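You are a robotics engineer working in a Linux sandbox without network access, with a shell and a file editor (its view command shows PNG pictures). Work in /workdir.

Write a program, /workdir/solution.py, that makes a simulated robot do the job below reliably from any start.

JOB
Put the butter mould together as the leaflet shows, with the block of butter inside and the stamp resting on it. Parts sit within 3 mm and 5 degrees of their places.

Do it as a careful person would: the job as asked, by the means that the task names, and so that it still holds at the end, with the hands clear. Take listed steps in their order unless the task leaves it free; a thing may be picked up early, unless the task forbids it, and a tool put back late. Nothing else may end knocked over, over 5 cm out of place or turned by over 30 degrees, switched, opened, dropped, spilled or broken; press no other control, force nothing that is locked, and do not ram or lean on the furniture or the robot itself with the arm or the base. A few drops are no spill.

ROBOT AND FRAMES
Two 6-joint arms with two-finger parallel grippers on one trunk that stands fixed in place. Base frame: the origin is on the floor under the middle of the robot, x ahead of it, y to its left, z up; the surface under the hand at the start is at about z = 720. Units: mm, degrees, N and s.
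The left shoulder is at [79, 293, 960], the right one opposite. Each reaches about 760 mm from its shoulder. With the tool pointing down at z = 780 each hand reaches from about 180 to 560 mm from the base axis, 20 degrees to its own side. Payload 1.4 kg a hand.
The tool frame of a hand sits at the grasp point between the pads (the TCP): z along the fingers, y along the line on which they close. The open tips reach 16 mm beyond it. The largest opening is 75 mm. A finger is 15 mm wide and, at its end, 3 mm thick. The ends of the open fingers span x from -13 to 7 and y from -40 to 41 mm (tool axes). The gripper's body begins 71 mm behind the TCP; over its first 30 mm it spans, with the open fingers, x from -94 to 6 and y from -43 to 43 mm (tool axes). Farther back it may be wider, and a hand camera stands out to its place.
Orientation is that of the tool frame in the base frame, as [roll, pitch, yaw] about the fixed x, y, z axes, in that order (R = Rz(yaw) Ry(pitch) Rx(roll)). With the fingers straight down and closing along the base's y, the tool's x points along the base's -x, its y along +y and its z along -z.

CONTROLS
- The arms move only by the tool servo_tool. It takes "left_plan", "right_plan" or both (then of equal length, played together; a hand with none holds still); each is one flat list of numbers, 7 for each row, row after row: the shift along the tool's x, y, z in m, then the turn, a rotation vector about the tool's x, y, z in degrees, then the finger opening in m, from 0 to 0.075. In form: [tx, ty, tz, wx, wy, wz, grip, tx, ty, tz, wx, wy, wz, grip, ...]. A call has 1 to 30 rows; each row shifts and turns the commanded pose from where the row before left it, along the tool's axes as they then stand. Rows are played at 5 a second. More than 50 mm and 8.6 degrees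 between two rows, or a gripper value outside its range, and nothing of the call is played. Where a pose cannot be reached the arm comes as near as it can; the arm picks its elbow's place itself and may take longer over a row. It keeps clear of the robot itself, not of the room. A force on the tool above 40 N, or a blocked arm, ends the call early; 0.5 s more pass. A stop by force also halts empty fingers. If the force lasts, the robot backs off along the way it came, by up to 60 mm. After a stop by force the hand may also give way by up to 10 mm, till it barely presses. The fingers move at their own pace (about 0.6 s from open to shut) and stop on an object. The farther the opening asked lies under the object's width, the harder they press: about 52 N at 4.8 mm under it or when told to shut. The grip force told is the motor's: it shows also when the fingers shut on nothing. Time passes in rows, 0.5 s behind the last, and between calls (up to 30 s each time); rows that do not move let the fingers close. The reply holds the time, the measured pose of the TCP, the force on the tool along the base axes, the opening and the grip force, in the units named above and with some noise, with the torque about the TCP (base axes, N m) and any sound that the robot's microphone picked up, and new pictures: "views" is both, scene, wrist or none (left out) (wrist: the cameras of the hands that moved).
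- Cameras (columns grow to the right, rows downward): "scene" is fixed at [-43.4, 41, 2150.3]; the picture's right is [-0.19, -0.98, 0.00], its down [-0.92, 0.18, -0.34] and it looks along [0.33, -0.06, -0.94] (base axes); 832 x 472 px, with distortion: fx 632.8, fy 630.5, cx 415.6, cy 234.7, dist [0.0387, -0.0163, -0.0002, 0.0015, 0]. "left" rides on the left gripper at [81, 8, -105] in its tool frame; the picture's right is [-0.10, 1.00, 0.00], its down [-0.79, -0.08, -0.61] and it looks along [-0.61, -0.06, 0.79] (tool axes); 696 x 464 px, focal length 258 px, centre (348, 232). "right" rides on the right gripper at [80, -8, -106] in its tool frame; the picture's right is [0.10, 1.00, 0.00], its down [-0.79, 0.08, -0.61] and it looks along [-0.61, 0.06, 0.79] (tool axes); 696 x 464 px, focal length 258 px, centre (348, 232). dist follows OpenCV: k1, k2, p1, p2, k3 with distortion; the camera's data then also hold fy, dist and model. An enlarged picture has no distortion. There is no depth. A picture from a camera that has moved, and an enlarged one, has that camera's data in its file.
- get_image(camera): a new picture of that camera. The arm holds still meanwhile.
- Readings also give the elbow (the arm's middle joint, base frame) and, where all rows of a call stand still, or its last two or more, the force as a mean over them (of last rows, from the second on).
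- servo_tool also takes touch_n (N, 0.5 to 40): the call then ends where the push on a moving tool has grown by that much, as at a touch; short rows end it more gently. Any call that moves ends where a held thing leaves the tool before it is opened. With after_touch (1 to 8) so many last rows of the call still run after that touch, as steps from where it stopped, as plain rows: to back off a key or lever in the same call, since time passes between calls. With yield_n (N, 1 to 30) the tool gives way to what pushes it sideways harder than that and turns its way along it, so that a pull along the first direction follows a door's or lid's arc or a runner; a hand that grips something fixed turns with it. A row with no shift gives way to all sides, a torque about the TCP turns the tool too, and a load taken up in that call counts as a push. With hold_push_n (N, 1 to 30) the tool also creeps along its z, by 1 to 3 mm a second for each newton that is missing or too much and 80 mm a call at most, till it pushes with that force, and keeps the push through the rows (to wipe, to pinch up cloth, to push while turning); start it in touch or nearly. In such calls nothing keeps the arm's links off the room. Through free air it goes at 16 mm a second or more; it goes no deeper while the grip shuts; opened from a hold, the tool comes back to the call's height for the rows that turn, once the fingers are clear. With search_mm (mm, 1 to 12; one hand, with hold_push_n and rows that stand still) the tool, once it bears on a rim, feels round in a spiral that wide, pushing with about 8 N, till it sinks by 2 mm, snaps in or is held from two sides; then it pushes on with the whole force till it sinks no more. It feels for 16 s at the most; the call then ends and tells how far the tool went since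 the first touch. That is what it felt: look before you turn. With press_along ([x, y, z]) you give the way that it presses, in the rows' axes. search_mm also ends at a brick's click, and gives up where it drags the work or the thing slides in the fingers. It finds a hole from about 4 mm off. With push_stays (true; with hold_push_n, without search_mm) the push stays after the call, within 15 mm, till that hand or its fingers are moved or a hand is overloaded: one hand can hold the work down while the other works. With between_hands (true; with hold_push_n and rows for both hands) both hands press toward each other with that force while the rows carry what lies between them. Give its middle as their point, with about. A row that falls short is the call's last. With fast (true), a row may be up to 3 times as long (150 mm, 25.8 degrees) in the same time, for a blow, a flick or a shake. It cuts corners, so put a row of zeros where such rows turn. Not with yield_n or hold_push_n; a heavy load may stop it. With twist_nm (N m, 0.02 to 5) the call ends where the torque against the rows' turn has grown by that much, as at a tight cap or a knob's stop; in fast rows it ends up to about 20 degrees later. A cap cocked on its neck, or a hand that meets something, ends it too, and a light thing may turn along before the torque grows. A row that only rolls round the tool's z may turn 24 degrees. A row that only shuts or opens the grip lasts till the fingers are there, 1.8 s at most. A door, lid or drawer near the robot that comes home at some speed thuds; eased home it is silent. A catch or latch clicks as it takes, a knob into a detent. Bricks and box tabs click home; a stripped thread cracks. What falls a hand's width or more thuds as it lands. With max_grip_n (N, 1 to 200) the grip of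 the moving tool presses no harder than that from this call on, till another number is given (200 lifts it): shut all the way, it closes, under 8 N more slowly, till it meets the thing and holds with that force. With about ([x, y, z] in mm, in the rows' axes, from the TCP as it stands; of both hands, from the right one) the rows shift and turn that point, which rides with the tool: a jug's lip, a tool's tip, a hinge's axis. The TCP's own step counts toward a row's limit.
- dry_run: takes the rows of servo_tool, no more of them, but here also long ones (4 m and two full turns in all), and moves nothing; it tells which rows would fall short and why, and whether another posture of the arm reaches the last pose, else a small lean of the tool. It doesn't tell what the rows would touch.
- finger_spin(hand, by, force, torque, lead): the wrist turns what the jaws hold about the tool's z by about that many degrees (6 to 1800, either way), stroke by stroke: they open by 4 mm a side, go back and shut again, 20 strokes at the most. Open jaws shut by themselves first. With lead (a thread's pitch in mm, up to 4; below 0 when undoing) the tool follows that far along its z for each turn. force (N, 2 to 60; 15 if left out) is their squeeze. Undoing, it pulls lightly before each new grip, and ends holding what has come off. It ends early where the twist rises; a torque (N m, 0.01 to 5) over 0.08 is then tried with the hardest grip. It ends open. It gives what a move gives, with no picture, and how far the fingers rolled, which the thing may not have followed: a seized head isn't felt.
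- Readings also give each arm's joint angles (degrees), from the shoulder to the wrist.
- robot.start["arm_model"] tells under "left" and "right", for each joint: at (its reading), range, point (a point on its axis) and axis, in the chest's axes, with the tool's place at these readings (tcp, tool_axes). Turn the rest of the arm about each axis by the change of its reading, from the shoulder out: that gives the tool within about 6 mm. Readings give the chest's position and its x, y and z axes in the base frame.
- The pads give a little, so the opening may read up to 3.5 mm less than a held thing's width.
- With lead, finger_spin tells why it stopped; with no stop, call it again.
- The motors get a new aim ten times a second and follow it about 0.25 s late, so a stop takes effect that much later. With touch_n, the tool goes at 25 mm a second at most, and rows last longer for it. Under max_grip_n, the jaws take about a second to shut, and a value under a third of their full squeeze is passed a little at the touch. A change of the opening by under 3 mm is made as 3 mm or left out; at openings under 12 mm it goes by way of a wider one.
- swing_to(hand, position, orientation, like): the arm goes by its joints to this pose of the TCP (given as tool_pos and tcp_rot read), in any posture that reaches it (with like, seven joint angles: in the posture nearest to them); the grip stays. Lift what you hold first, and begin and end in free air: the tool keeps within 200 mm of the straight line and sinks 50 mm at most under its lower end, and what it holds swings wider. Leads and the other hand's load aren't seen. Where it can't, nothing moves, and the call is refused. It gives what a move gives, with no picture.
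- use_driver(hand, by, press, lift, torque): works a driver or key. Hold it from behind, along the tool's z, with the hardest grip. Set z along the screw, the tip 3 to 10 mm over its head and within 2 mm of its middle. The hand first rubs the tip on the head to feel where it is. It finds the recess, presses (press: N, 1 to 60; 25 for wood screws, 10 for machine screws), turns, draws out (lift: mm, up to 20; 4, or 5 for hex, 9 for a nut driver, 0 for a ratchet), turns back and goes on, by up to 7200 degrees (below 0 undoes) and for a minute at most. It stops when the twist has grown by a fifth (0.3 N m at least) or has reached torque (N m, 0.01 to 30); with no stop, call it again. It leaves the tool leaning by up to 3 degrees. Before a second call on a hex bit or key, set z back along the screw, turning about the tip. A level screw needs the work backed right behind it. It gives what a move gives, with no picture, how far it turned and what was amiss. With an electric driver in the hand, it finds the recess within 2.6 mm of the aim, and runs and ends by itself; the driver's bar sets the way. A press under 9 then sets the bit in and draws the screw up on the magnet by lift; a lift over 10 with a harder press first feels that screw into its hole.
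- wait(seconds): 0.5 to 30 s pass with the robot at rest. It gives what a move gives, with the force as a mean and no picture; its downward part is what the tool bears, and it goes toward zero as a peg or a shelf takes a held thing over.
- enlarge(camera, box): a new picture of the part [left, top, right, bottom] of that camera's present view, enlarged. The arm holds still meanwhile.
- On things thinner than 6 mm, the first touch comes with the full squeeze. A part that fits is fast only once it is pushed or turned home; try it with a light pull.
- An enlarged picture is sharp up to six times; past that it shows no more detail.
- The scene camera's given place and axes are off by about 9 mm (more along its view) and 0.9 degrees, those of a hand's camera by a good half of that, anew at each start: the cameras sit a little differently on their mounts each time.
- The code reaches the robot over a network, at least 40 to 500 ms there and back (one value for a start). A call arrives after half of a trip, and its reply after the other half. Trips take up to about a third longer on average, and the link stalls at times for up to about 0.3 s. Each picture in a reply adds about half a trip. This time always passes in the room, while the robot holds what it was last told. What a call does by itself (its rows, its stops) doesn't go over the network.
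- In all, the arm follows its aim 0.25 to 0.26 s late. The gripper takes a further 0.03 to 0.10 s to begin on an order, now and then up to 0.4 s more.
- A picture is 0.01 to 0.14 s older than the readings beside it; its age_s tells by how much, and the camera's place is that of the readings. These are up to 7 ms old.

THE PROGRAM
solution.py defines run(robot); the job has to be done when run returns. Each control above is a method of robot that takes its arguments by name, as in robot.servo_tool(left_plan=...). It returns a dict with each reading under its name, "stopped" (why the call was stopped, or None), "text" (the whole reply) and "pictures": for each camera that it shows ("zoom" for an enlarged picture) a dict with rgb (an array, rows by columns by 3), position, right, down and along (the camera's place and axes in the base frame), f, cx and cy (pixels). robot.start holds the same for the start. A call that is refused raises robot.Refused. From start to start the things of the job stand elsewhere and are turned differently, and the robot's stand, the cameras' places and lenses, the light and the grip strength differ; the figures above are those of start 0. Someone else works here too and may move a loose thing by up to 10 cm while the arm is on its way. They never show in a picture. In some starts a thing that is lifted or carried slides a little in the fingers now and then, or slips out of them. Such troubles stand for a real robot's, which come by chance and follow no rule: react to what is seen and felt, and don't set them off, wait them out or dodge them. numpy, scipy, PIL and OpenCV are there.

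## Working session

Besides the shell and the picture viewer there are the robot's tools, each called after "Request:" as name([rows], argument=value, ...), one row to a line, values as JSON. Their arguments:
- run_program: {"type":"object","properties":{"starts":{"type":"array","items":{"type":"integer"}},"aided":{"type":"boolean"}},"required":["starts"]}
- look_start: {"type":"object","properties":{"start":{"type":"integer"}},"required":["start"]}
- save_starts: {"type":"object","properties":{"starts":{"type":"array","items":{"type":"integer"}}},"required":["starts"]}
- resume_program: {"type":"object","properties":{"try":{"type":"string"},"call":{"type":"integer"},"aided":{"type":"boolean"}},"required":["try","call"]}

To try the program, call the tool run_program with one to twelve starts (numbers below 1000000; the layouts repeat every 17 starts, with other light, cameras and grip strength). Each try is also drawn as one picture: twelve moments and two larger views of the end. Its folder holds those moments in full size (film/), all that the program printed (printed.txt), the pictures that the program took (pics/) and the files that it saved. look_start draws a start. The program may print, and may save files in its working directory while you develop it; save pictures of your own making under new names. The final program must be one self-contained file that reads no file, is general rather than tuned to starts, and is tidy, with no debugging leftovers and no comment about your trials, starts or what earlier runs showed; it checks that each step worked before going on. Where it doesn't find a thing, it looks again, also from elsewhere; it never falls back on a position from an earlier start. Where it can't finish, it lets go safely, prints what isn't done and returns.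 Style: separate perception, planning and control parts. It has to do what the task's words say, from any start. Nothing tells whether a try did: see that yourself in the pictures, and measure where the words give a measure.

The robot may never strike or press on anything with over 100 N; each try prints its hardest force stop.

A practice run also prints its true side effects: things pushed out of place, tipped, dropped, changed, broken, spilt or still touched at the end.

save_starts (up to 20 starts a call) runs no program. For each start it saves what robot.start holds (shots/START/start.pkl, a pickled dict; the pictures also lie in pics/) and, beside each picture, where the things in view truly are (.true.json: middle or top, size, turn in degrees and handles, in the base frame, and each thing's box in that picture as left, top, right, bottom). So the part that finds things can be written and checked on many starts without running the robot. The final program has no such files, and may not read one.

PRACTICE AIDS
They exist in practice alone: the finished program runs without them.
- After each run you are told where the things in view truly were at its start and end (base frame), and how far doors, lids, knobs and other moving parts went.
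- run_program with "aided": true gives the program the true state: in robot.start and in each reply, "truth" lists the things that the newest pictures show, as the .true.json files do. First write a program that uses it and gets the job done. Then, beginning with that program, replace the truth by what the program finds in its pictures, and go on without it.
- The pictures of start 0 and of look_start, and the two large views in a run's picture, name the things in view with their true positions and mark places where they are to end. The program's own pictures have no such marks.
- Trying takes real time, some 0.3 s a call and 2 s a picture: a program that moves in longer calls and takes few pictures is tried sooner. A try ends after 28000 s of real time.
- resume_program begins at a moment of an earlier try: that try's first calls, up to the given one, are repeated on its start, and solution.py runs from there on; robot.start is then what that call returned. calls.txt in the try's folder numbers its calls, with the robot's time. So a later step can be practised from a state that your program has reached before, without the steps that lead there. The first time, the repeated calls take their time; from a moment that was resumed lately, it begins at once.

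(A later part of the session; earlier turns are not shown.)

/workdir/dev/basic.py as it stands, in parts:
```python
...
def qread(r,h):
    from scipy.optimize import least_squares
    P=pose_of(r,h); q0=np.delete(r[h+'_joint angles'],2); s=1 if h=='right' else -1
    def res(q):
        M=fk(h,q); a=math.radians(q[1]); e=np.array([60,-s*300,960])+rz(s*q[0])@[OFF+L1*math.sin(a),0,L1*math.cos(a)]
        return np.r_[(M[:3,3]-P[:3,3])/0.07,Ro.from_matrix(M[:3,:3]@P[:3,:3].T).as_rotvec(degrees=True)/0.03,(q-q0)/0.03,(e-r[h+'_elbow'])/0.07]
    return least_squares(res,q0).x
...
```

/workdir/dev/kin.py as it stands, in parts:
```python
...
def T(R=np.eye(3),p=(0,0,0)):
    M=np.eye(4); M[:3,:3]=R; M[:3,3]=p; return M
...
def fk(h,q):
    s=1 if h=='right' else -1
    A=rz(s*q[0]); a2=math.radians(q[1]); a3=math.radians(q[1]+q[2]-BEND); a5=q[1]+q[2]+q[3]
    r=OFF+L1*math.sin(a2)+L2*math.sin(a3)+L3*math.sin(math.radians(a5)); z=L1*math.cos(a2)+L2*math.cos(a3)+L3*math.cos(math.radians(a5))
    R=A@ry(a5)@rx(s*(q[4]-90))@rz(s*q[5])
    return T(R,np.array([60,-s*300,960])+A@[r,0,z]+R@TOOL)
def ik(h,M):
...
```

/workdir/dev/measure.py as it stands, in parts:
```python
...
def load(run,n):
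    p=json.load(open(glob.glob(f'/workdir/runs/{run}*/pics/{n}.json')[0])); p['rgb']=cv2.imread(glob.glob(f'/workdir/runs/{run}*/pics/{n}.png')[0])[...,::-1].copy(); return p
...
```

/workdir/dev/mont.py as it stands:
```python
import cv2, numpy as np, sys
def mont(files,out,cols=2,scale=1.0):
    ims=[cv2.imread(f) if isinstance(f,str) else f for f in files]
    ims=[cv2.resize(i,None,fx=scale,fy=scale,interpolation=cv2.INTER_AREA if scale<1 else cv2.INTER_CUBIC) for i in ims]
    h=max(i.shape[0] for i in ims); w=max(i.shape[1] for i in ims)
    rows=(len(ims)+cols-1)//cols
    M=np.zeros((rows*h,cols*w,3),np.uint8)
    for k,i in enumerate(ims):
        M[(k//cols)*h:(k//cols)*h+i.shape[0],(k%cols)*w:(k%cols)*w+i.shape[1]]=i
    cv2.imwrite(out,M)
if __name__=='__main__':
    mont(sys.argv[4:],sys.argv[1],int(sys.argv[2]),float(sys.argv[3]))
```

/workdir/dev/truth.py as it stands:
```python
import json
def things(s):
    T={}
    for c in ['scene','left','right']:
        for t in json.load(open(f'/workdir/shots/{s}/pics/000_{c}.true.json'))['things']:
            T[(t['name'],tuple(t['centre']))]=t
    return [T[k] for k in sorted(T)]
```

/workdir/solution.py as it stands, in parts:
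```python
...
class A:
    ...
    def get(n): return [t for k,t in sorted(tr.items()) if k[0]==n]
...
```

View /workdir/start0/pics/000_scene.png

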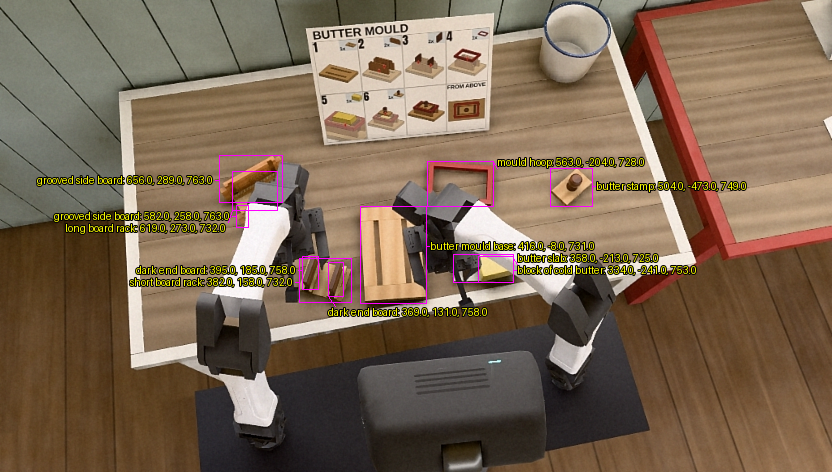

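```bash
cd /workdir && cat > dev/lay.py <<'EOF'
import sys; sys.path.insert(0,'/workdir/dev')
from truth import things
for s in range(17):
    print('---',s)
    for t in things(s):
        print('  %-22s c=%s size=%s yaw=%s tilt=%s'%(t['name'],t['centre'],t['size'],t.get('yaw'),t.get('tilt')), {k:v for k,v in t.items() if k not in('name','centre','size','yaw','tilt','box')} or '')
EOF
python3 dev/lay.py | head -60; python3 -c "
import json;print(json.dumps(json.load(open('shots/0/pics/000_scene.true.json')))[:1200])"
```

```text
--- 0
  block of cold butter   c=[334.0, -241.0, 753.0] size=[88.0, 50.0, 46.0] yaw=93.0 tilt=0 {'foot_top_z': [730.0, 776.0]}
  butter mould base      c=[416.0, -8.0, 731.0] size=[230.0, 140.0, 22.0] yaw=-6.0 tilt=0 {'foot_top_z': [720.0, 742.0]}
  butter slab            c=[358.0, -213.0, 725.0] size=[140.0, 100.0, 10.0] yaw=-100.0 tilt=0 {'foot_top_z': [720.0, 730.0]}
  butter stamp           c=[504.0, -473.0, 749.0] size=[91.0, 52.0, 58.0] yaw=121.0 tilt=0 {'foot_top_z': [720.0, 778.0]}
  dark end board         c=[369.0, 131.0, 758.0] size=[10.0, 64.0, 60.0] yaw=-116.0 tilt=0 {'foot_top_z': [728.0, 788.0]}
  dark end board         c=[395.0, 185.0, 758.0] size=[10.0, 64.0, 60.0] yaw=-116.0 tilt=0 {'foot_top_z': [728.0, 788.0]}
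  grooved side board     c=[582.0, 258.0, 763.0] size=[160.0, 12.0, 70.0] yaw=-67.0 tilt=0 {'foot_top_z': [728.0, 798.0]}
  grooved side board     c=[656.0, 289.0, 763.0] size=[160.0, 12.0, 70.0] yaw=-67.0 tilt=0 {'foot_top_z': [728.0, 798.0]}
  long board rack        c=[619.0, 273.0, 732.0] size=[130.0, 124.0, 24.0] yaw=-67.0 tilt=0 {'foot_top_z': [720.0, 744.0]}
  mould hoop             c=[563.0, -204.0, 728.0] size=[158.0, 104.0, 16.0] yaw=-105.0 tilt=0 {'foot_top_z': [720.0, 736.0]}
  short board rack       c=[382.0, 158.0, 732.0] size=[80.0, 104.0, 24.0] yaw=-26.0 tilt=0 {'foot_top_z': [720.0, 744.0]}
--- 1
  block of cold butter   c=[550.0, -99.0, 753.0] size=[88.0, 50.0, 46.0] yaw=169.0 tilt=0 {'foot_top_z': [730.0, 776.0]}
  butter mould base      c=[340.0, 32.0, 731.0] size=[230.0, 140.0, 22.0] yaw=-87.0 tilt=0 {'foot_top_z': [720.0, 742.0]}
  butter slab            c=[505.0, -96.0, 725.0] size=[140.0, 100.0, 10.0] yaw=-104.0 tilt=0 {'foot_top_z': [720.0, 730.0]}
  butter stamp           c=[563.0, -417.0, 749.0] size=[91.0, 52.0, 58.0] yaw=-105.0 tilt=0 {'foot_top_z': [720.0, 778.0]}
  dark end board         c=[392.0, 238.0, 758.0] size=[10.0, 64.0, 60.0] yaw=-106.0 tilt=0 {'foot_top_z': [728.0, 788.0]}
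  dark end board         c=[409.0, 296.0, 758.0] size=[10.0, 64.0, 60.0] yaw=-106.0 tilt=0 {'foot_top_z': [728.0, 788.0]}
  grooved side board     c=[539.0, 269.0, 763.0] size=[160.0, 12.0, 70.0] yaw=-113.0 tilt=0 {'foot_top_z': [728.0, 798.0]}
  grooved side board     c=[612.0, 238.0, 763.0] size=[160.0, 12.0, 70.0] yaw=-113.0 tilt=0 {'foot_top_z': [728.0, 798.0]}
  long board rack        c=[576.0, 254.0, 732.0] size=[130.0, 124.0, 24.0] yaw=-113.0 tilt=0 {'foot_top_z': [720.0, 744.0]}
  mould hoop             c=[683.0, -251.0, 728.0] size=[158.0, 104.0, 16.0] yaw=-101.0 tilt=0 {'foot_top_z': [720.0, 736.0]}
  short board rack       c=[400.0, 267.0, 732.0] size=[80.0, 104.0, 24.0] yaw=-16.0 tilt=0 {'foot_top_z': [720.0, 744.0]}
--- 2
  block of cold butter   c=[364.0, -94.0, 751.0] size=[88.0, 50.0, 46.0] yaw=-41.0 tilt=10 {'foot_top_z': [720.0, 782.0]}
  butter mould base      c=[629.0, -29.0, 731.0] size=[230.0, 140.0, 22.0] yaw=-108.0 tilt=0 {'foot_top_z': [720.0, 742.0]}
  butter slab            c=[328.0, -35.0, 725.0] size=[140.0, 100.0, 10.0] yaw=-122.0 tilt=0 {'foot_top_z': [720.0, 730.0]}
  butter stamp           c=[207.0, -198.0, 749.0] size=[91.0, 52.0, 58.0] yaw=-137.0 tilt=0 {'foot_top_z': [720.0, 778.0]}
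  dark end board         c=[510.0, 117.0, 758.0] size=[10.0, 64.0, 60.0] yaw=-97.0 tilt=0 {'foot_top_z': [728.0, 788.0]}
  dark end board         c=[517.0, 177.0, 758.0] size=[10.0, 64.0, 60.0] yaw=-97.0 tilt=0 {'foot_top_z': [728.0, 788.0]}
  grooved side board     c=[762.0, 253.0, 763.0] size=[160.0, 12.0, 70.0] yaw=-167.0 tilt=0 {'foot_top_z': [728.0, 798.0]}
  grooved side board     c=[780.0, 175.0, 763.0] size=[160.0, 12.0, 70.0] yaw=-167.0 tilt=0 {'foot_top_z': [728.0, 798.0]}
  mould hoop             c=[400.0, -368.0, 728.0] size=[158.0, 104.0, 16.0] yaw=131.0 tilt=0 {'foot_top_z': [720.0, 736.0]}
  short board rack       c=[513.0, 147.0, 732.0] size=[80.0, 104.0, 24.0] yaw=-7.0 tilt=0 {'foot_top_z': [720.0, 744.0]}
--- 3
  block of cold butter   c=[367.0, -486.0, 743.0] size=[88.0, 50.0, 46.0] yaw=-145.0 tilt=0 {'foot_top_z': [720.0, 766.0]}
  butter mould base      c=[487.0, 50.0, 731.0] size=[230.0, 140.0, 22.0] yaw=173.0 tilt=0 {'foot_top_z': [720.0, 742.0]}
  butter slab            c=[376.0, -220.0, 725.0] size=[140.0, 100.0, 10.0] yaw=-88.0 tilt=0 {'foot_top_z': [720.0, 730.0]}
  butter stamp           c=[561.0, -468.0, 749.0] size=[91.0, 52.0, 58.0] yaw=97.0 tilt=0 {'foot_top_z': [720.0, 778.0]}
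  dark end board         c=[384.0, 261.0, 758.0] size=[10.0, 64.0, 60.0] yaw=-100.0 tilt=0 {'foot_top_z': [728.0, 788.0]}
  dark end board         c=[395.0, 320.0, 758.0] size=[10.0, 64.0, 60.0] yaw=-100.0 tilt=0 {'foot_top_z': [728.0, 788.0]}
  grooved side board     c=[537.0, 331.0, 763.0] size=[160.0, 12.0, 70.0] yaw=-104.0 tilt=0 {'foot_top_z': [728.0, 798.0]}
  grooved side board     c=[614.0, 312.0, 763.0] size=[160.0, 12.0, 70.0] yaw=-104.0 tilt=0 {'foot_top_z': [728.0, 798.0]}
  long board rack        c=[575.0, 321.0, 732.0] size=[130.0, 124.0, 24.0] yaw=-104.0 tilt=0 {'foot_top_z': [720.0, 744.0]}
  mould hoop             c=[621.0, -243.0, 728.0] size=[158.0, 104.0, 16.0] yaw=79.0 tilt=0 {'foot_top_z': [720.0, 736.0]}
  short board rack       c=[390.0, 291.0, 732.0] size=[80.0, 104.0, 24.0] yaw=-10.0 tilt=0 {'foot_top_z': [720.0, 744.0]}
--- 4
  block of cold butter   c=[488.0, -282.0, 743.0] size=[88.0, 50.0, 46.0] yaw=58.0 tilt=0 {'foot_top_z': [720.0, 766.0]}
  butter mould base      c=[485.0, 19.0, 731.0] size=[230.0, 140.0, 22.0] yaw=172.0 tilt=0 {'foot_top_z': [720.0, 742.0]}
  butter slab            c=[397.0, -194.0, 725.0] size=[140.0, 100.0, 10.0] yaw=-89.0 tilt=0 {'foot_top_z': [720.0, 730.0]}
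  butter stamp           c=[404.0, -434.0, 749.0] size=[91.0, 52.0, 58.0] yaw=-43.0 tilt=0 {'foot_top_z': [720.0, 778.0]}
  dark end board         c=[366.0, 216.0, 758.0] size=[10.0, 64.0, 60.0] yaw=-58.0 tilt=0 {'foot_top_z': [728.0, 788.0]}
  dark end board         c=[397.0, 165.0, 758.0] size=[10.0, 64.0, 60.0] yaw=-58.0 tilt=0 {'foot_top_z': [728.0, 788.0]}
  grooved side board     c=[530.0, 276.0, 763.0] size=[160.0, 12.0, 70.0] yaw=-100.0 tilt=0 {'foot_top_z': [728.0, 798.0]}
  grooved side board     c=[608.0, 262.0, 763.0] size=[160.0, 12.0, 70.0] yaw=-100.0 tilt=0 {'foot_top_z': [728.0, 798.0]}
  long board rack        c=[569.0, 269.0, 732.0] size=[130.0, 124.0, 24.0] yaw=-100.0 tilt=0 {'foot_top_z': [720.0, 744.0]}
  mould hoop             c=[553.0, -147.0, 728.0] size=[158.0, 104.0, 16.0] yaw=-2.0 tilt=0 {'foot_top_z': [720.0, 736.0]}
  short board rack       c=[382.0, 190.0, 732.0] size=[80.0, 104.0, 24.0] yaw=32.0 tilt=0 {'foot_top_z': [720.0, 744.0]}
--- 5
{"time_s": 0.0, "things": [{"name": "butter mould base", "centre": [416.0, -8.0, 731.0], "size": [230.0, 140.0, 22.0], "yaw": -6.0, "tilt": 0, "foot_top_z": [720.0, 742.0], "box": [360, 206, 426, 303]}, {"name": "grooved side board", "centre": [656.0, 289.0, 763.0], "size": [160.0, 12.0, 70.0], "yaw": -67.0, "tilt": 0, "foot_top_z": [728.0, 798.0], "box": [219, 155, 282, 202]}, {"name": "dark end board", "centre": [369.0, 131.0, 758.0], "size": [10.0, 64.0, 60.0], "yaw": -116.0, "tilt": 0, "foot_top_z": [728.0, 788.0], "box": [328, 262, 343, 296]}, {"name": "grooved side board", "centre": [582.0, 258.0, 763.0], "size": [160.0, 12.0, 70.0], "yaw": -67.0, "tilt": 0, "foot_top_z": [728.0, 798.0], "box": [236, 205, 248, 227]}, {"name": "dark end board", "centre": [395.0, 185.0, 758.0], "size": [10.0, 64.0, 60.0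], "yaw": -116.0, "tilt": 0, "foot_top_z": [728.0, 788.0], "box": [302, 256, 318, 289]}, {"name": "mould hoop", "centre": [563.0, -204.0, 728.0], "size": [158.0, 104.0, 16.0], "yaw": -105.0, "tilt": 0, "foot_top_z": [720.0, 736.0], "box": [427, 161, 493, 206]}, {"name": "block of cold butter", "centre": [334.0, -241.0, 753.0], "size": [88.0, 50.0, 46.0], "yaw": 93.0, "tilt": 0, "Traceback (most recent call last):
  File "/workdir/dev/lay.py", line 6, in <module>
    print('  %-22s c=%s size=%s yaw=%s tilt=%s'%(t['name'],t['centre'],t['size'],t.get('yaw'),t.get('tilt')), {k:v for k,v in t.items() if k not in('name','centre','size','yaw','tilt','box')} or '')
    ~~~~~^^^^^^^^^^^^^^^^^^^^^^^^^^^^^^^^^^^^^^^^^^^^^^^^^^^^^^^^^^^^^^^^^^^^^^^^^^^^^^^^^^^^^^^^^^^^^^^^^^^^^^^^^^^^^^^^^^^^^^^^^^^^^^^^^^^^^^^^^^^^^^^^^^^^^^^^^^^^^^^^^^^^^^^^^^^^^^^^^^^^^^^^^^^^^
BrokenPipeError: [Errno 32] Broken pipe
```

```bash
cd /workdir && cat dev/measure.py dev/meas1.py; cat runs/007_start5/printed.txt | head -40; ls runs/007_start5
```

```text
"""shape measurement: fit pose per picture + shape parameters"""
import sys; sys.path.insert(0,'/workdir/dev')
for f in ('00_head','10_geometry','20_shape'): exec(open(f'/workdir/src/{f}.py').read())
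from scipy.optimize import least_squares
import pickle,glob,json
np.set_printoptions(precision=2,suppress=True,linewidth=200)
def campose(p): return pose(np.array([p['right'],p['down'],p['along']]).T,p['position'])
def ortho(M):
    u,_,v=np.linalg.svd(M[:3,:3]); return pose(u@v,M[:3,3])
def proj(p,C,X):
    c=apply(C,X); return c[:,:2]/c[:,2:]*p['f']+[p['cx']-.5,p['cy']-.5]
def meas(p,C,sh,W,others=None):
    eye=inverse(C)[:3,3]; idx,X,out=sh.edges_from(eye)
    v=~rays_blocked(sh.solid if others is None else np.r_[sh.solid,others],eye,sh.points[idx]+0.05*(sh.face_a+sh.face_b)[idx])
    if sh.radius: v&=out
    idx,X=idx[v],X[v]
    uv=proj(p,C,X); t=proj(p,C,X+sh.along[idx])-uv; t/=np.linalg.norm(t,axis=1,keepdims=True); n=t[:,::-1]*[1,-1]
    h,w=p['rgb'].shape[:2]; k=(uv>4).all(1)&(uv<[w-5,h-5]).all(1); idx,uv,t,n=idx[k],uv[k],t[k],n[k]
    s=np.arange(-W-2,W+2.01,.5); im=cv2.GaussianBlur(p['rgb'].astype(np.float32),(0,0),.7); pr=0
    for a in (-2,-1,0,1,2):
        g=(uv[:,None]+a*t[:,None]+s[None,:,None]*n[:,None]).astype(np.float32); pr=pr+cv2.remap(im,g[...,0],g[...,1],cv2.INTER_CUBIC,borderMode=cv2.BORDER_REPLICATE)/5
    G=np.linalg.norm(pr[:,2:]-pr[:,:-2],axis=2); s=s[1:-1]
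    pk=(G[:,1:-1]>G[:,2:])&(G[:,1:-1]>=G[:,:-2]); sc=np.minimum(G[:,1:-1],15)*pk*np.exp(-.5*(s[1:-1]/(W*.6))**2); j=sc.argmax(1)+1; r=np.arange(len(j))
    a,b,c=G[r,j-1],G[r,j],G[r,j+1]; off=s[j]+.25*(a-c)/(a-2*b+c-1e-9); k=(b>3)&(sc.max(1)>0)
    return idx[k],(uv+off[:,None]*n)[k],n[k]
def fit(pics,Cs,make,par,free,Ws=(20,14,9,6,4,3,2,2),others=None,shape_from=3):
    par=dict(par)
    for it,W in enumerate(Ws):
        sh=make(**par); M=[meas(p,C,sh,W,others) for p,C in zip(pics,Cs)]
        fr=free if it>=shape_from else []
        dP=[]
        for k in fr:
            q=dict(par); q[k]+=1e-3; s2=make(**q); s2=s2 if len(s2.points)==len(sh.points) else sh; dP.append((s2,))
        base=[];D=[]
        for C,m in zip(Cs,M):
            eye=inverse(C)[:3,3]
            def pts(s):
                i,X,_=s.edges_from(eye); A=s.points.copy(); A[i]=X; return A[m[0]]
            b=pts(sh); base.append(b); D.append(np.array([(pts(s2)-b)/1e-3 for (s2,) in dP]).reshape(len(fr),len(b),3).clip(-3,3))
        def res(x):
            o=[]
            for i,(p,C,m) in enumerate(zip(pics,Cs,M)):
                X=base[i]+np.tensordot(x[6*len(Cs):],D[i],1)
                o.append(((proj(p,C@from_twist(x[6*i:6*i+6]),X)-m[1])*m[2]).sum(1))
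            return np.concatenate(o+[x*0.02])
        r=least_squares(res,np.zeros(6*len(Cs)+len(fr)),loss='cauchy',f_scale=max(.4,W/4),max_nfev=15)
        Cs=[C@from_twist(r.x[6*i:6*i+6]) for i,C in enumerate(Cs)]
        for k,d in zip(fr,r.x[6*len(Cs):]): par[k]+=d
    print('mad',np.median(np.abs(r.fun)).round(3),len(r.fun),{k:round(float(v),2) for k,v in par.items()})
    return Cs,par
def draw(p,C,sh,others=None):
    im=cv2.resize(p['rgb'][...,::-1],None,fx=1,fy=1).copy(); eye=inverse(C)[:3,3]; idx,X,_=sh.edges_from(eye)
    v=~rays_blocked(sh.solid if others is None else np.r_[sh.solid,others],eye,sh.points[idx]+0.05*(sh.face_a+sh.face_b)[idx])
    for u in proj(p,C,X[v]): cv2.circle(im,tuple(int(round(a*16)) for a in u),14,(255,255,0),-1,cv2.LINE_AA,4)
    return im
def load(run,n):
    p=json.load(open(glob.glob(f'/workdir/runs/{run}*/pics/{n}.json')[0])); p['rgb']=cv2.imread(glob.glob(f'/workdir/runs/{run}*/pics/{n}.png')[0])[...,::-1].copy(); return p
def tpose(c,yaw,z=720): return shift(c[0],c[1],z)@turn('z',yaw)
def mk_base(L=230,Wd=140,H=22,sl=162,a=27,b=40,d=12,e=0):
    return Shape([box(L,Wd,(0,H-d)),box(L,2*a,(0,H)),box(L,(b,Wd/2),(0,H)),box(L,(-b,-Wd/2),(0,H)),box((sl/2,L/2),Wd,(0,H)),box((-sl/2,-L/2),Wd,(0,H))],0)
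def mk_hoop(L=158,Wd=104,H=16,l=134,w=80):
    return Shape([box(L,(w/2,Wd/2),(0,H)),box(L,(-w/2,-Wd/2),(0,H)),box((l/2,L/2),Wd,(0,H)),box((-l/2,-L/2),Wd,(0,H))],0)
def side_boxes(L=160,t=12,H=70,top=132,sh=56,g0=47,g1=59,gd=6,gz=0):
    y=t/2
    B=[box(top,(gd-y,y),(0,H)),box(2*g0,t,(0,H))]
    for s in (1,-1): B+=[box((s*g1,s*top/2),t,(0,H)),box((s*g1,s*L/2),t,(0,sh))]
    return B
def mk_side(**k): return Shape(side_boxes(**k),0)
from measure import *
exec(open('/workdir/src/30_fit.py').read())
from mont import mont
import time
S=pickle.load(open(glob.glob('../runs/006*/shots.pkl')[0],'rb'))
S2=pickle.load(open(glob.glob('../runs/007*/shots.pkl')[0],'rb'))
rng=np.random.default_rng(0)
def init(p,Tm,sh):
    b=Belief(); cam=b.add(Link(ortho(campose(p))),[1e-3]*6); body=Body('x',sh,b.add(Link(Tm),[7,7,5,1.5,1.5,1.5])); v=View(p,[cam]); t=time.time()
    r=fit_edges(b,v,[body],lambda:[(body.pose,sh.solid)],rng); print(r,round(time.time()-t,2),to_twist(inverse(Tm)@body.pose))
    return inverse(v.pose)@body.pose
def rack_boxes(L=130,Wd=124,f=8,H=24,c=40,g=7,r=7,rl=130):
    return [box(L,Wd,(0,f))]+[box(rl,(s*c+t*g,s*c+t*(g+r)),(0,H)) for s in(1,-1) for t in (1,-1)]
def mk_long(flip=1,t=12,top=132,sh=56,g0=47,g1=59,gd=6,g=7,r=7,f=8,rl=129.5):
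    B=rack_boxes(g=g,r=r,f=f,rl=rl)
    for s in (1,-1): B+=[np.sort(b*[1,flip,1],axis=0)+[0,40*s,8.2] for b in side_boxes(t=t,top=top,sh=sh,g0=g0,g1=g1,gd=gd)]
    return Shape(B,0,spacing=4.13)
def mk_short(g=6,r=7,f=8,rl=79.5,w=64,t=10):
    return Shape(rack_boxes(L=80,Wd=104,c=30,g=g,r=r,f=f,rl=rl)+[box(w,(30*s-t/2,30*s+t/2),(8.2,68)) for s in (1,-1)],0,spacing=3.13)
def mk_stamp(L=91,Wd=52,H=10): return Shape([box(L,Wd,(0,H))],0,extras=[box(30,30,(10,58))],spacing=3.13)
ims=[]
def job(pics,Ts,mk,par,free):
    Cs=[init(p,t,mk(**par)) for p,t in zip(pics,Ts)]
    Cs,par=fit(pics,Cs,mk,par,free,Ws=(6,5,4,3,3,2,2),shape_from=0)
    ims.extend(draw(p,C,mk(**par)) for p,C in list(zip(pics,Cs))[:3])
    return Cs
if __name__=='__main__':
    job([load('003','007_zoom')]+[S[i]['zoom'] for i in range(4)],[tpose((443,58),149)]+[tpose((434,125),-170)]*4,mk_base,dict(sl=162,a=27,b=40,d=12),['sl','a','b','d'])
    job([load('003','008_zoom')]+[S[i]['zoom'] for i in (12,13,14)],[tpose((344,-379),-69)]+[tpose((562,-239),94)]*3,mk_hoop,dict(l=134,w=80),['l','w'])
    job([load('003','006_zoom')]+[S[i]['zoom'] for i in range(4,9)],[tpose((649,304),-77)]+[tpose((505,350),-62)]*5,mk_long,dict(t=12,top=132,sh=56,g0=47,g1=59,gd=6,g=7,r=7),['t','top','sh','g0','g1','gd','g','r'])
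    job([S[i]['zoom'] for i in range(9,12)],[tpose((358,300),0)]*3,mk_short,dict(g=6,r=7,rl=79.5),['g','r','rl'])
    mont(ims,'m1.png',3,0.75)
[  9.85  17.58 111.62  37.07  36.19 -73.16]
[  9.85  17.58 111.62  37.07  36.19 -73.16]
[  9.85  17.58 111.62  37.07  36.19 -73.16]
calls.txt
film
film.png
pics
printed.txt
shots.pkl
solution.py
```

```bash
cd /workdir && cat > dev/laydraw.py <<'EOF'
import sys; sys.path.insert(0,'/workdir/dev')
from truth import things
from mont import mont
import numpy as np, cv2
col={'block of cold butter':(0,220,255),'butter mould base':(120,180,230),'butter slab':(200,200,200),'butter stamp':(60,120,160),'dark end board':(30,30,120),'grooved side board':(0,120,255),'long board rack':(80,160,160),'short board rack':(80,160,160),'mould hoop':(0,0,255)}
ims=[]
for s in range(17):
    im=np.full((330,440,3),255,np.uint8); k=0.36
    P=lambda x,y:(int(220-y*k),int(330-x*k))
    for sy in (300,-300):
        cv2.circle(im,P(60,sy),3,(0,0,0),-1); cv2.circle(im,P(60,sy),int(k*500),(200,200,200),1)
    for t in sorted(things(s),key=lambda t:t['centre'][2]):
        a=np.radians(t['yaw']); R=np.array([[np.cos(a),-np.sin(a)],[np.sin(a),np.cos(a)]])
        c=[R@(np.array(t['size'][:2])/2*v)+t['centre'][:2] for v in ([1,1],[1,-1],[-1,-1],[-1,1])]
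        cv2.polylines(im,[np.array([P(*p) for p in c])],True,col[t['name']],2 if 'rack' not in t['name'] else 1)
    cv2.putText(im,str(s),(5,20),0,0.7,(0,0,0),2); cv2.rectangle(im,(0,0),(439,329),(0,0,0),1)
    ims.append(im)
mont(ims,'/workdir/dev/lay.png',4,1.0)
EOF
python3 dev/laydraw.py
```

```text
Traceback (most recent call last):
  File "/workdir/dev/laydraw.py", line 15, in <module>
    cv2.polylines(im,[np.array([P(*p) for p in c])],True,col[t['name']],2 if 'rack' not in t['name'] else 1)
                                                         ~~~^^^^^^^^^^^
KeyError: 'butter mould leaflet'
```

View /workdir/dev/lay.png

```text
The path /workdir/dev/lay.png does not exist. Please provide a valid path.
```

```bash
cd /workdir && sed -i "s/col\[t\['name'\]\]/col.get(t['name'],(255,0,0))/" dev/laydraw.py && python3 dev/laydraw.py
```

```text
(no output)
```

View /workdir/dev/lay.png

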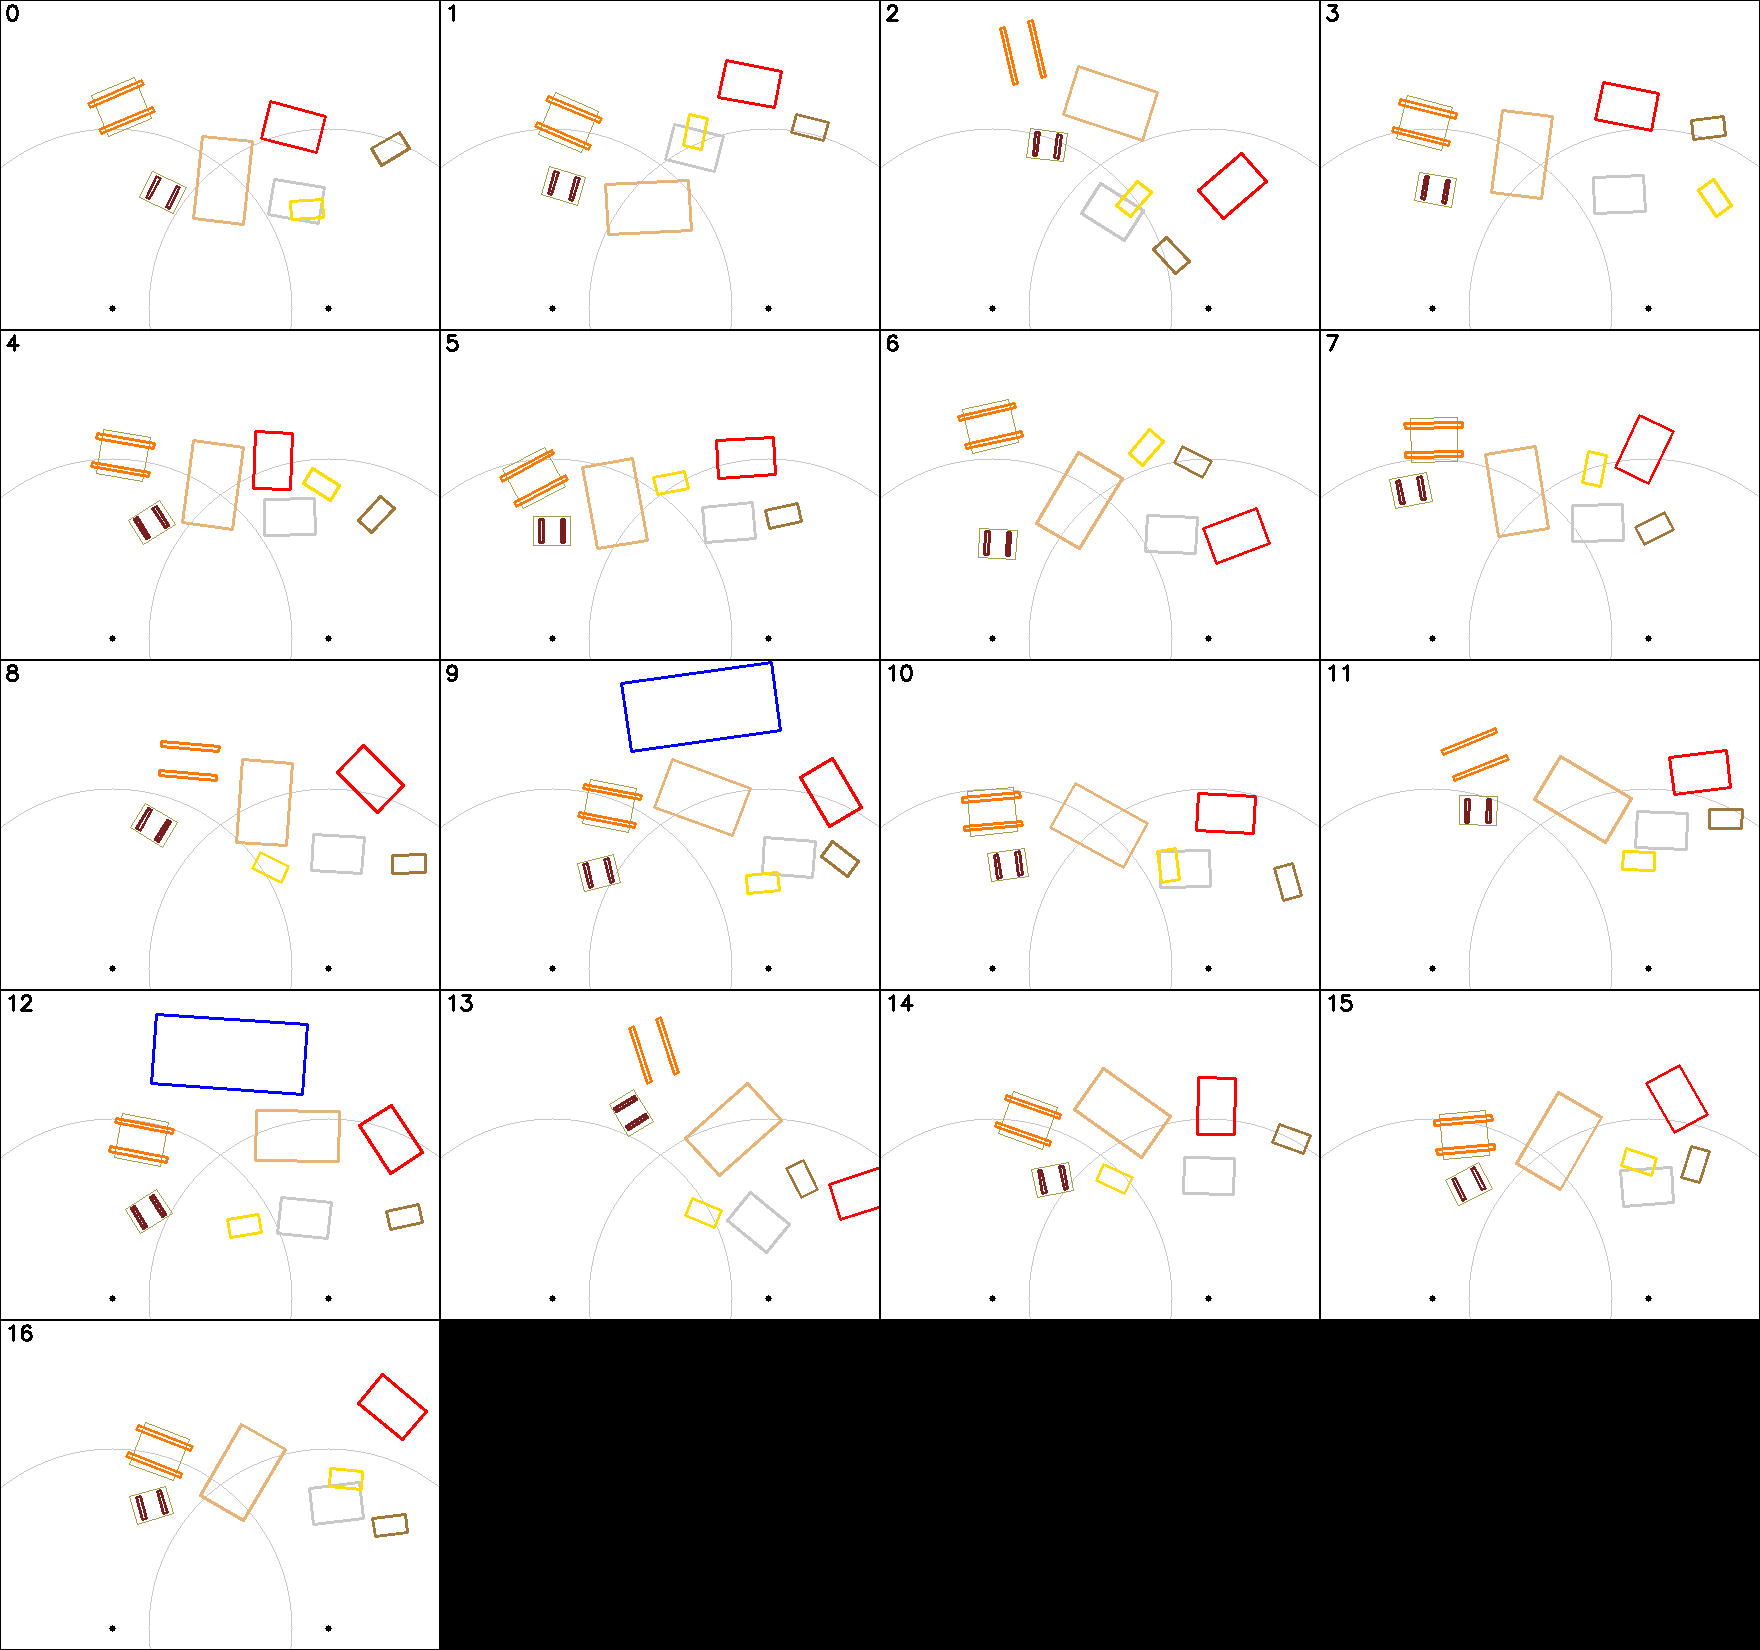

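```bash
cd /workdir && ls runs/004_start5 runs/005_start5; pip list 2>/dev/null | head -40; python3 - <<'EOF'
import pickle,glob,sys
sys.path.insert(0,'dev')
for f in glob.glob('runs/00[45]*/*.pkl'):
    L=pickle.load(open(f,'rb')); print(f,type(L),len(L)); print(L[3] if isinstance(L,list) else list(L))
EOF
```

```text
runs/004_start5:
calls.txt
film
film.png
log.pkl
pics
printed.txt
solution.py

runs/005_start5:
calls.txt
film
film.png
log.pkl
pics
printed.txt
solution.py
runs/004_start5/log.pkl <class 'list'> 85
(array([[-8.66025404e-01,  5.00000000e-01,  0.00000000e+00,
         4.30000000e+02],
       [ 5.00000000e-01,  8.66025404e-01,  0.00000000e+00,
         6.00000000e+01],
       [ 0.00000000e+00,  0.00000000e+00, -1.00000000e+00,
         8.80000000e+02],
       [ 0.00000000e+00,  0.00000000e+00,  0.00000000e+00,
         1.00000000e+00]]), {'stopped': None, 'text': "time_s: 5.5\nleft_tool_pos: [430.1, 59.2, 883.5]\nleft_tcp_rot: [-179.8, 0.6, 150.7]\nleft_contact_force: [-3.2, 1.4, -0.8]\nleft_mean force: [-3.0, 2.09, -0.88]\nleft_ft_torque: [0.0, -0.02, 0.05]\nleft_grip_width: 75.0\nleft_grasp_force: 0.1\nleft_joint angles: [32.6, 52.9, 0.0, 49.7, 76.8, 89.8, 3.4]\nleft_elbow: [254.0, 175.8, 1119.1]\nright_tool_pos: [394.6, -413.0, 935.2]\nright_tcp_rot: [-179.3, -0.4, 179.1]\nright_contact_force: [-0.3, -0.2, -0.5]\nright_mean force: [-0.14, -0.07, -0.04]\nright_ft_torque: [0.0, 0.05, 0.0]\nright_grip_width: 75.0\nright_grasp_force: 0.0\nright_joint angles: [-16.4, 28.1, 0.0, 79.6, 72.5, 90.8, -15.6]\nright_elbow: [199.2, -340.9, 1193.1]\nleft joints allow a turn about the tool's z of: [120.0, -120.0]\nchest position: [-0.0, -0.1, 960.0]\nchest axes: [[1.0, 0.0, 0.0], [0.0, 1.0, 0.0], [0.0, 0.0, 1.0]]", 'time_s': 5.5, 'left_tool_pos': [430.1, 59.2, 883.5],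 'left_tcp_rot': [-179.8, 0.6, 150.7], 'left_contact_force': [-3.2, 1.4, -0.8], 'left_mean force': [-3.0, 2.09, -0.88], 'left_ft_torque': [0.0, -0.02, 0.05], 'left_grip_width': 75.0, 'left_grasp_force': 0.1, 'left_joint angles': [32.6, 52.9, 0.0, 49.7, 76.8, 89.8, 3.4], 'left_elbow': [254.0, 175.8, 1119.1], 'right_tool_pos': [394.6, -413.0, 935.2], 'right_tcp_rot': [-179.3, -0.4, 179.1], 'right_contact_force': [-0.3, -0.2, -0.5], 'right_mean force': [-0.14, -0.07, -0.04], 'right_ft_torque': [0.0, 0.05, 0.0], 'right_grip_width': 75.0, 'right_grasp_force': 0.0, 'right_joint angles': [-16.4, 28.1, 0.0, 79.6, 72.5, 90.8, -15.6], 'right_elbow': [199.2, -340.9, 1193.1], "left joints allow a turn about the tool's z of": [120.0, -120.0], 'chest position': [-0.0, -0.1, 960.0], 'chest axes': [[1.0, 0.0, 0.0], [0.0, 1.0, 0.0], [0.0, 0.0, 1.0]]})
runs/005_start5/log.pkl <class 'list'> 253
(array([[-8.65326428e-01,  5.01208712e-01,  1.02962736e-16,
         4.29664536e+02],
       [ 5.01208712e-01,  8.65326428e-01, -6.63043950e-17,
         5.94836167e+01],
       [-1.22328717e-16, -5.76912493e-18, -1.00000000e+00,
         8.80000000e+02],
       [ 0.00000000e+00,  0.00000000e+00,  0.00000000e+00,
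         1.00000000e+00]]), {'stopped': None, 'text': "time_s: 9.9\nleft_tool_pos: [431.1, 58.7, 879.7]\nleft_tcp_rot: [-179.9, 0.2, 149.8]\nleft_contact_force: [-0.9, 0.0, -0.3]\nleft_ft_torque: [0.02, -0.01, -0.02]\nleft_grip_width: 75.0\nleft_grasp_force: 0.1\nleft_joint angles: [32.7, 54.0, 0.0, 48.7, 77.1, 89.9, 2.5]\nleft_elbow: [256.0, 174.0, 1114.9]\nright_tool_pos: [394.6, -412.9, 935.2]\nright_tcp_rot: [-179.3, -0.4, 179.2]\nright_contact_force: [-0.2, 0.9, 0.6]\nright_ft_torque: [-0.01, -0.01, -0.02]\nright_grip_width: 75.0\nright_grasp_force: 0.1\nright_joint angles: [-16.4, 28.1, 0.0, 79.6, 72.5, 90.8, -15.6]\nright_elbow: [199.2, -340.9, 1193.1]\nleft joints allow a turn about the tool's z of: [120.0, -120.0]\nchest position: [-0.0, -0.1, 960.0]\nchest axes: [[1.0, 0.0, 0.0], [0.0, 1.0, 0.0], [0.0, 0.0, 1.0]]", 'time_s': 9.9, 'left_tool_pos': [431.1, 58.7, 879.7], 'left_tcp_rot': [-179.9, 0.2, 149.8], 'left_contact_force': [-0.9, 0.0, -0.3], 'left_ft_torque': [0.02, -0.01, -0.02], 'left_grip_width': 75.0, 'left_grasp_force': 0.1, 'left_joint angles': [32.7, 54.0, 0.0, 48.7, 77.1, 89.9, 2.5], 'left_elbow': [256.0, 174.0, 1114.9], 'right_tool_pos': [394.6, -412.9, 935.2], 'right_tcp_rot': [-179.3, -0.4, 179.2], 'right_contact_force': [-0.2, 0.9, 0.6], 'right_ft_torque': [-0.01, -0.01, -0.02], 'right_grip_width': 75.0, 'right_grasp_force': 0.1, 'right_joint angles': [-16.4, 28.1, 0.0, 79.6, 72.5, 90.8, -15.6], 'right_elbow': [199.2, -340.9, 1193.1], "left joints allow a turn about the tool's z of": [120.0, -120.0], 'chest position': [-0.0, -0.1, 960.0], 'chest axes': [[1.0, 0.0, 0.0], [0.0, 1.0, 0.0], [0.0, 0.0, 1.0]]})
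```

```bash
cd /workdir && python3 - <<'EOF'
import pickle,glob,sys,json
S=pickle.load(open(glob.glob('runs/007*/shots.pkl')[0],'rb'))
for k in ('full','zoom'):
    print({a:b for a,b in S[0][k].items() if a!='rgb'})
s=pickle.load(open('shots/5/start.pkl','rb'))
print({a:b for a,b in s['pictures']['scene'].items() if a!='rgb'})
print(open(glob.glob('runs/003*/pics/009_zoom.json')[0]).read())
print(open('shots/6/pics/000_scene.json').read())
print([k for k in s])
print(s['arm_model']['left'])
EOF
```

```text
{'position': array([ 292.7, -352.8, 1004.6]), 'right': array([-0.1016,  0.9949, -0.0016]), 'down': array([0.8038, 0.083 , 0.5891]), 'along': array([ 0.5862,  0.0586, -0.8081]), 'f': 257.9, 'cx': 348.0, 'cy': 232.0, 'age_s': 0.02}
{'position': array([ 292.7, -352.8, 1004.7]), 'right': array([-0.1016,  0.9949, -0.0018]), 'down': array([0.8029, 0.083 , 0.5904]), 'along': array([ 0.5874,  0.0586, -0.8072]), 'f': 988.9, 'cx': 376.8, 'cy': 460.2, 'age_s': 0.018}
{'position': array([ 232.2, -217.6, 1778. ]), 'right': array([ 0.9004, -0.4351,  0.    ]), 'down': array([-0.417 , -0.8631, -0.2848]), 'along': array([ 0.1239,  0.2564, -0.9586]), 'f': 453.6, 'cx': 415.6, 'cy': 234.7, 'fy': 451.9, 'dist': array([ 0.0387, -0.0163, -0.0002,  0.0015,  0.    ]), 'model': 'radial', 'age_s': 0.044}
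{"position": [169.7, -30.5, 1876.3], "right": [-0.1736, -0.9848, 0.0], "down": [-0.9652, 0.1701, -0.1986], "along": [0.1956, -0.0345, -0.9801], "f": 3071.1, "cx": 168.2, "cy": 756.1, "age_s": 0.029}
{"position": [169.7, -30.5, 1876.3], "right": [-0.1736, -0.9848, 0.0], "down": [-0.9652, 0.1701, -0.1986], "along": [0.1956, -0.0345, -0.9801], "f": 486.8, "cx": 415.6, "cy": 234.7, "fy": 485.0, "dist": [0.0387, -0.0163, -0.0002, 0.0015, 0], "model": "radial", "age_s": 0.033}
['stopped', 'text', 'time_s', 'left_tool_pos', 'left_tcp_rot', 'left_contact_force', 'left_ft_torque', 'left_grip_width', 'left_grasp_force', 'left_joint angles', 'left_elbow', 'right_tool_pos', 'right_tcp_rot', 'right_contact_force', 'right_ft_torque', 'right_grip_width', 'right_grasp_force', 'right_joint angles', 'right_elbow', 'chest position', 'chest axes', 'pictures', 'arm_model']
{'at': [6.74, 1.14, 0.0, 98.94, 79.94, 90.05, 6.48], 'range': [[-148.0, 173.0], [-88.0, 118.0], [0.0, 0.0], [2.0, 175.0], [-88.0, 88.0], [2.0, 178.0], [-118.0, 118.0]], 'point': [[60.0, 300.0, -40.9], [79.9, 297.6, 0.0], [79.9, 297.6, 0.0], [85.1, 297.0, 263.9], [335.1, 267.5, 280.2], [374.3, 262.9, 206.1], [335.0, 267.6, 170.9]], 'axis': [[0.0, 0.0, -1.0], [0.1173, 0.9931, 0.0], [0.0, 0.0, 0.0], [0.1173, 0.9931, 0.0], [0.1173, 0.9931, 0.0], [0.9931, -0.1173, -0.0004], [0.0003, -0.0009, 1.0]], 'slides': [False, False, False, False, False, False, False], 'tcp': [291.0, 267.9, 39.9], 'tool_axes': [[-1.0, 0.0045, 0.0003], [0.0045, 1.0, 0.0009], [-0.0003, 0.0009, -1.0]]}
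```

```bash
cd /workdir && cat > dev/kp.py <<'EOF'
import pickle,glob,sys
exec(open('/workdir/dev/kin.py').read()); exec(open('/workdir/dev/basic.py').read())
def jac(h,q):
    M=fk(h,q); J=[]
    for i in range(6):
        d=np.zeros(6); d[i]=1e-3; N=fk(h,q+d)
        J.append(np.r_[(N[:3,3]-M[:3,3])/1000,Ro.from_matrix(N[:3,:3]@M[:3,:3].T).as_rotvec()]/np.radians(1e-3))
    return np.array(J).T
for f in sorted(glob.glob('runs/00[45]*/log.pkl')):
    L=pickle.load(open(f,'rb')); E=[];Tq=[]
    for c,r in L:
        h='left'; q=qread(r,h); qc=ik(h,c)
        if qc is None: continue
        F=np.r_[r[h+'_contact_force'],r[h+'_ft_torque']]
        E.append(np.radians(q-qc)); Tq.append(jac(h,q).T@F)
    E=np.array(E);Tq=np.array(Tq)
    k=np.abs(E).max(1)<0.06; E=E[k];Tq=Tq[k]
    for i in range(6):
        A_=np.c_[E[:,i],np.ones(len(E))]; s=np.linalg.lstsq(A_,Tq[:,i],rcond=None)[0]
        print(f[:9],i+1,'kp %.1f off %.2f res %.3f'%(s[0],s[1],np.std(A_@s-Tq[:,i])),'range',np.degrees([E[:,i].min(),E[:,i].max()]))
EOF
python3 dev/kp.py; pip list 2>/dev/null | head; python3 -V
```

```text
runs/004_ 1 kp -7.2 off 0.02 res 0.200 range [-0.48  0.55]
runs/004_ 2 kp -16.2 off 0.15 res 0.382 range [-2.04  2.51]
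runs/004_ 3 kp 50.4 off 0.11 res 0.369 range [-1.43  1.9 ]
runs/004_ 4 kp -49.0 off 0.12 res 0.321 range [-1.85  1.55]
runs/004_ 5 kp 1.4 off -0.01 res 0.076 range [-1.19  1.02]
runs/004_ 6 kp 1.3 off 0.00 res 0.027 range [-1.2   1.19]
runs/005_ 1 kp -3.0 off -0.04 res 0.224 range [-0.57  0.57]
runs/005_ 2 kp -0.1 off 0.06 res 0.386 range [-1.42  1.66]
runs/005_ 3 kp 4.0 off 0.21 res 0.491 range [-2.99  1.67]
runs/005_ 4 kp 8.7 off 0.07 res 0.394 range [-1.03  1.51]
runs/005_ 5 kp 9.3 off 0.04 res 0.086 range [-0.43  0.31]
runs/005_ 6 kp -0.9 off -0.01 res 0.031 range [-0.41  0.79]
Python 3.13.15
```

```bash
cd /workdir && python3 - <<'EOF'
import pickle,glob,sys
sys.path.insert(0,'dev')
from mont import mont
S=pickle.load(open(glob.glob('runs/007*/shots.pkl')[0],'rb'))
print([s['tag'] for s in S])
mont([S[12]['full']['rgb'][...,::-1],S[12]['zoom']['rgb'][...,::-1],S[14]['zoom']['rgb'][...,::-1],S[16]['zoom']['rgb'][...,::-1],S[9]['zoom']['rgb'][...,::-1],S[1]['zoom']['rgb'][...,::-1]],'dev/m1.png',2,1.0)
for i in (12,14,16): print({a:b for a,b in S[i]['zoom'].items() if a!='rgb'})
EOF
```

```text
['stamp', 'butter stamp', 'butter stamp', 'butter stamp', 'butter stamp', 'block of cold butter', 'block of cold butter', 'block of cold butter', 'block of cold butter', 'gripper', 'gripper', 'gripper', 'fingers75', 'fingers50', 'fingers25', 'fingers12', 'fingers0']
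{'position': array([349.1, 191.6, 967.7]), 'right': array([0.7833, 0.6216, 0.0023]), 'down': array([ 0.4863, -0.6153,  0.6204]), 'along': array([ 0.3871, -0.4849, -0.7842]), 'f': 598.3, 'cx': 343.4, 'cy': 236.6, 'age_s': 0.022}
{'position': array([349.2, 191.5, 967.6]), 'right': array([0.7832, 0.6218, 0.0027]), 'down': array([ 0.4858, -0.6146,  0.6215]), 'along': array([ 0.3882, -0.4854, -0.7834]), 'f': 598.3, 'cx': 343.4, 'cy': 236.6, 'age_s': 0.048}
{'position': array([349.2, 191.5, 967.6]), 'right': array([0.7831, 0.6218, 0.0027]), 'down': array([ 0.4858, -0.6146,  0.6216]), 'along': array([ 0.3882, -0.4854, -0.7833]), 'f': 598.3, 'cx': 343.4, 'cy': 236.6, 'age_s': 0.03}
```

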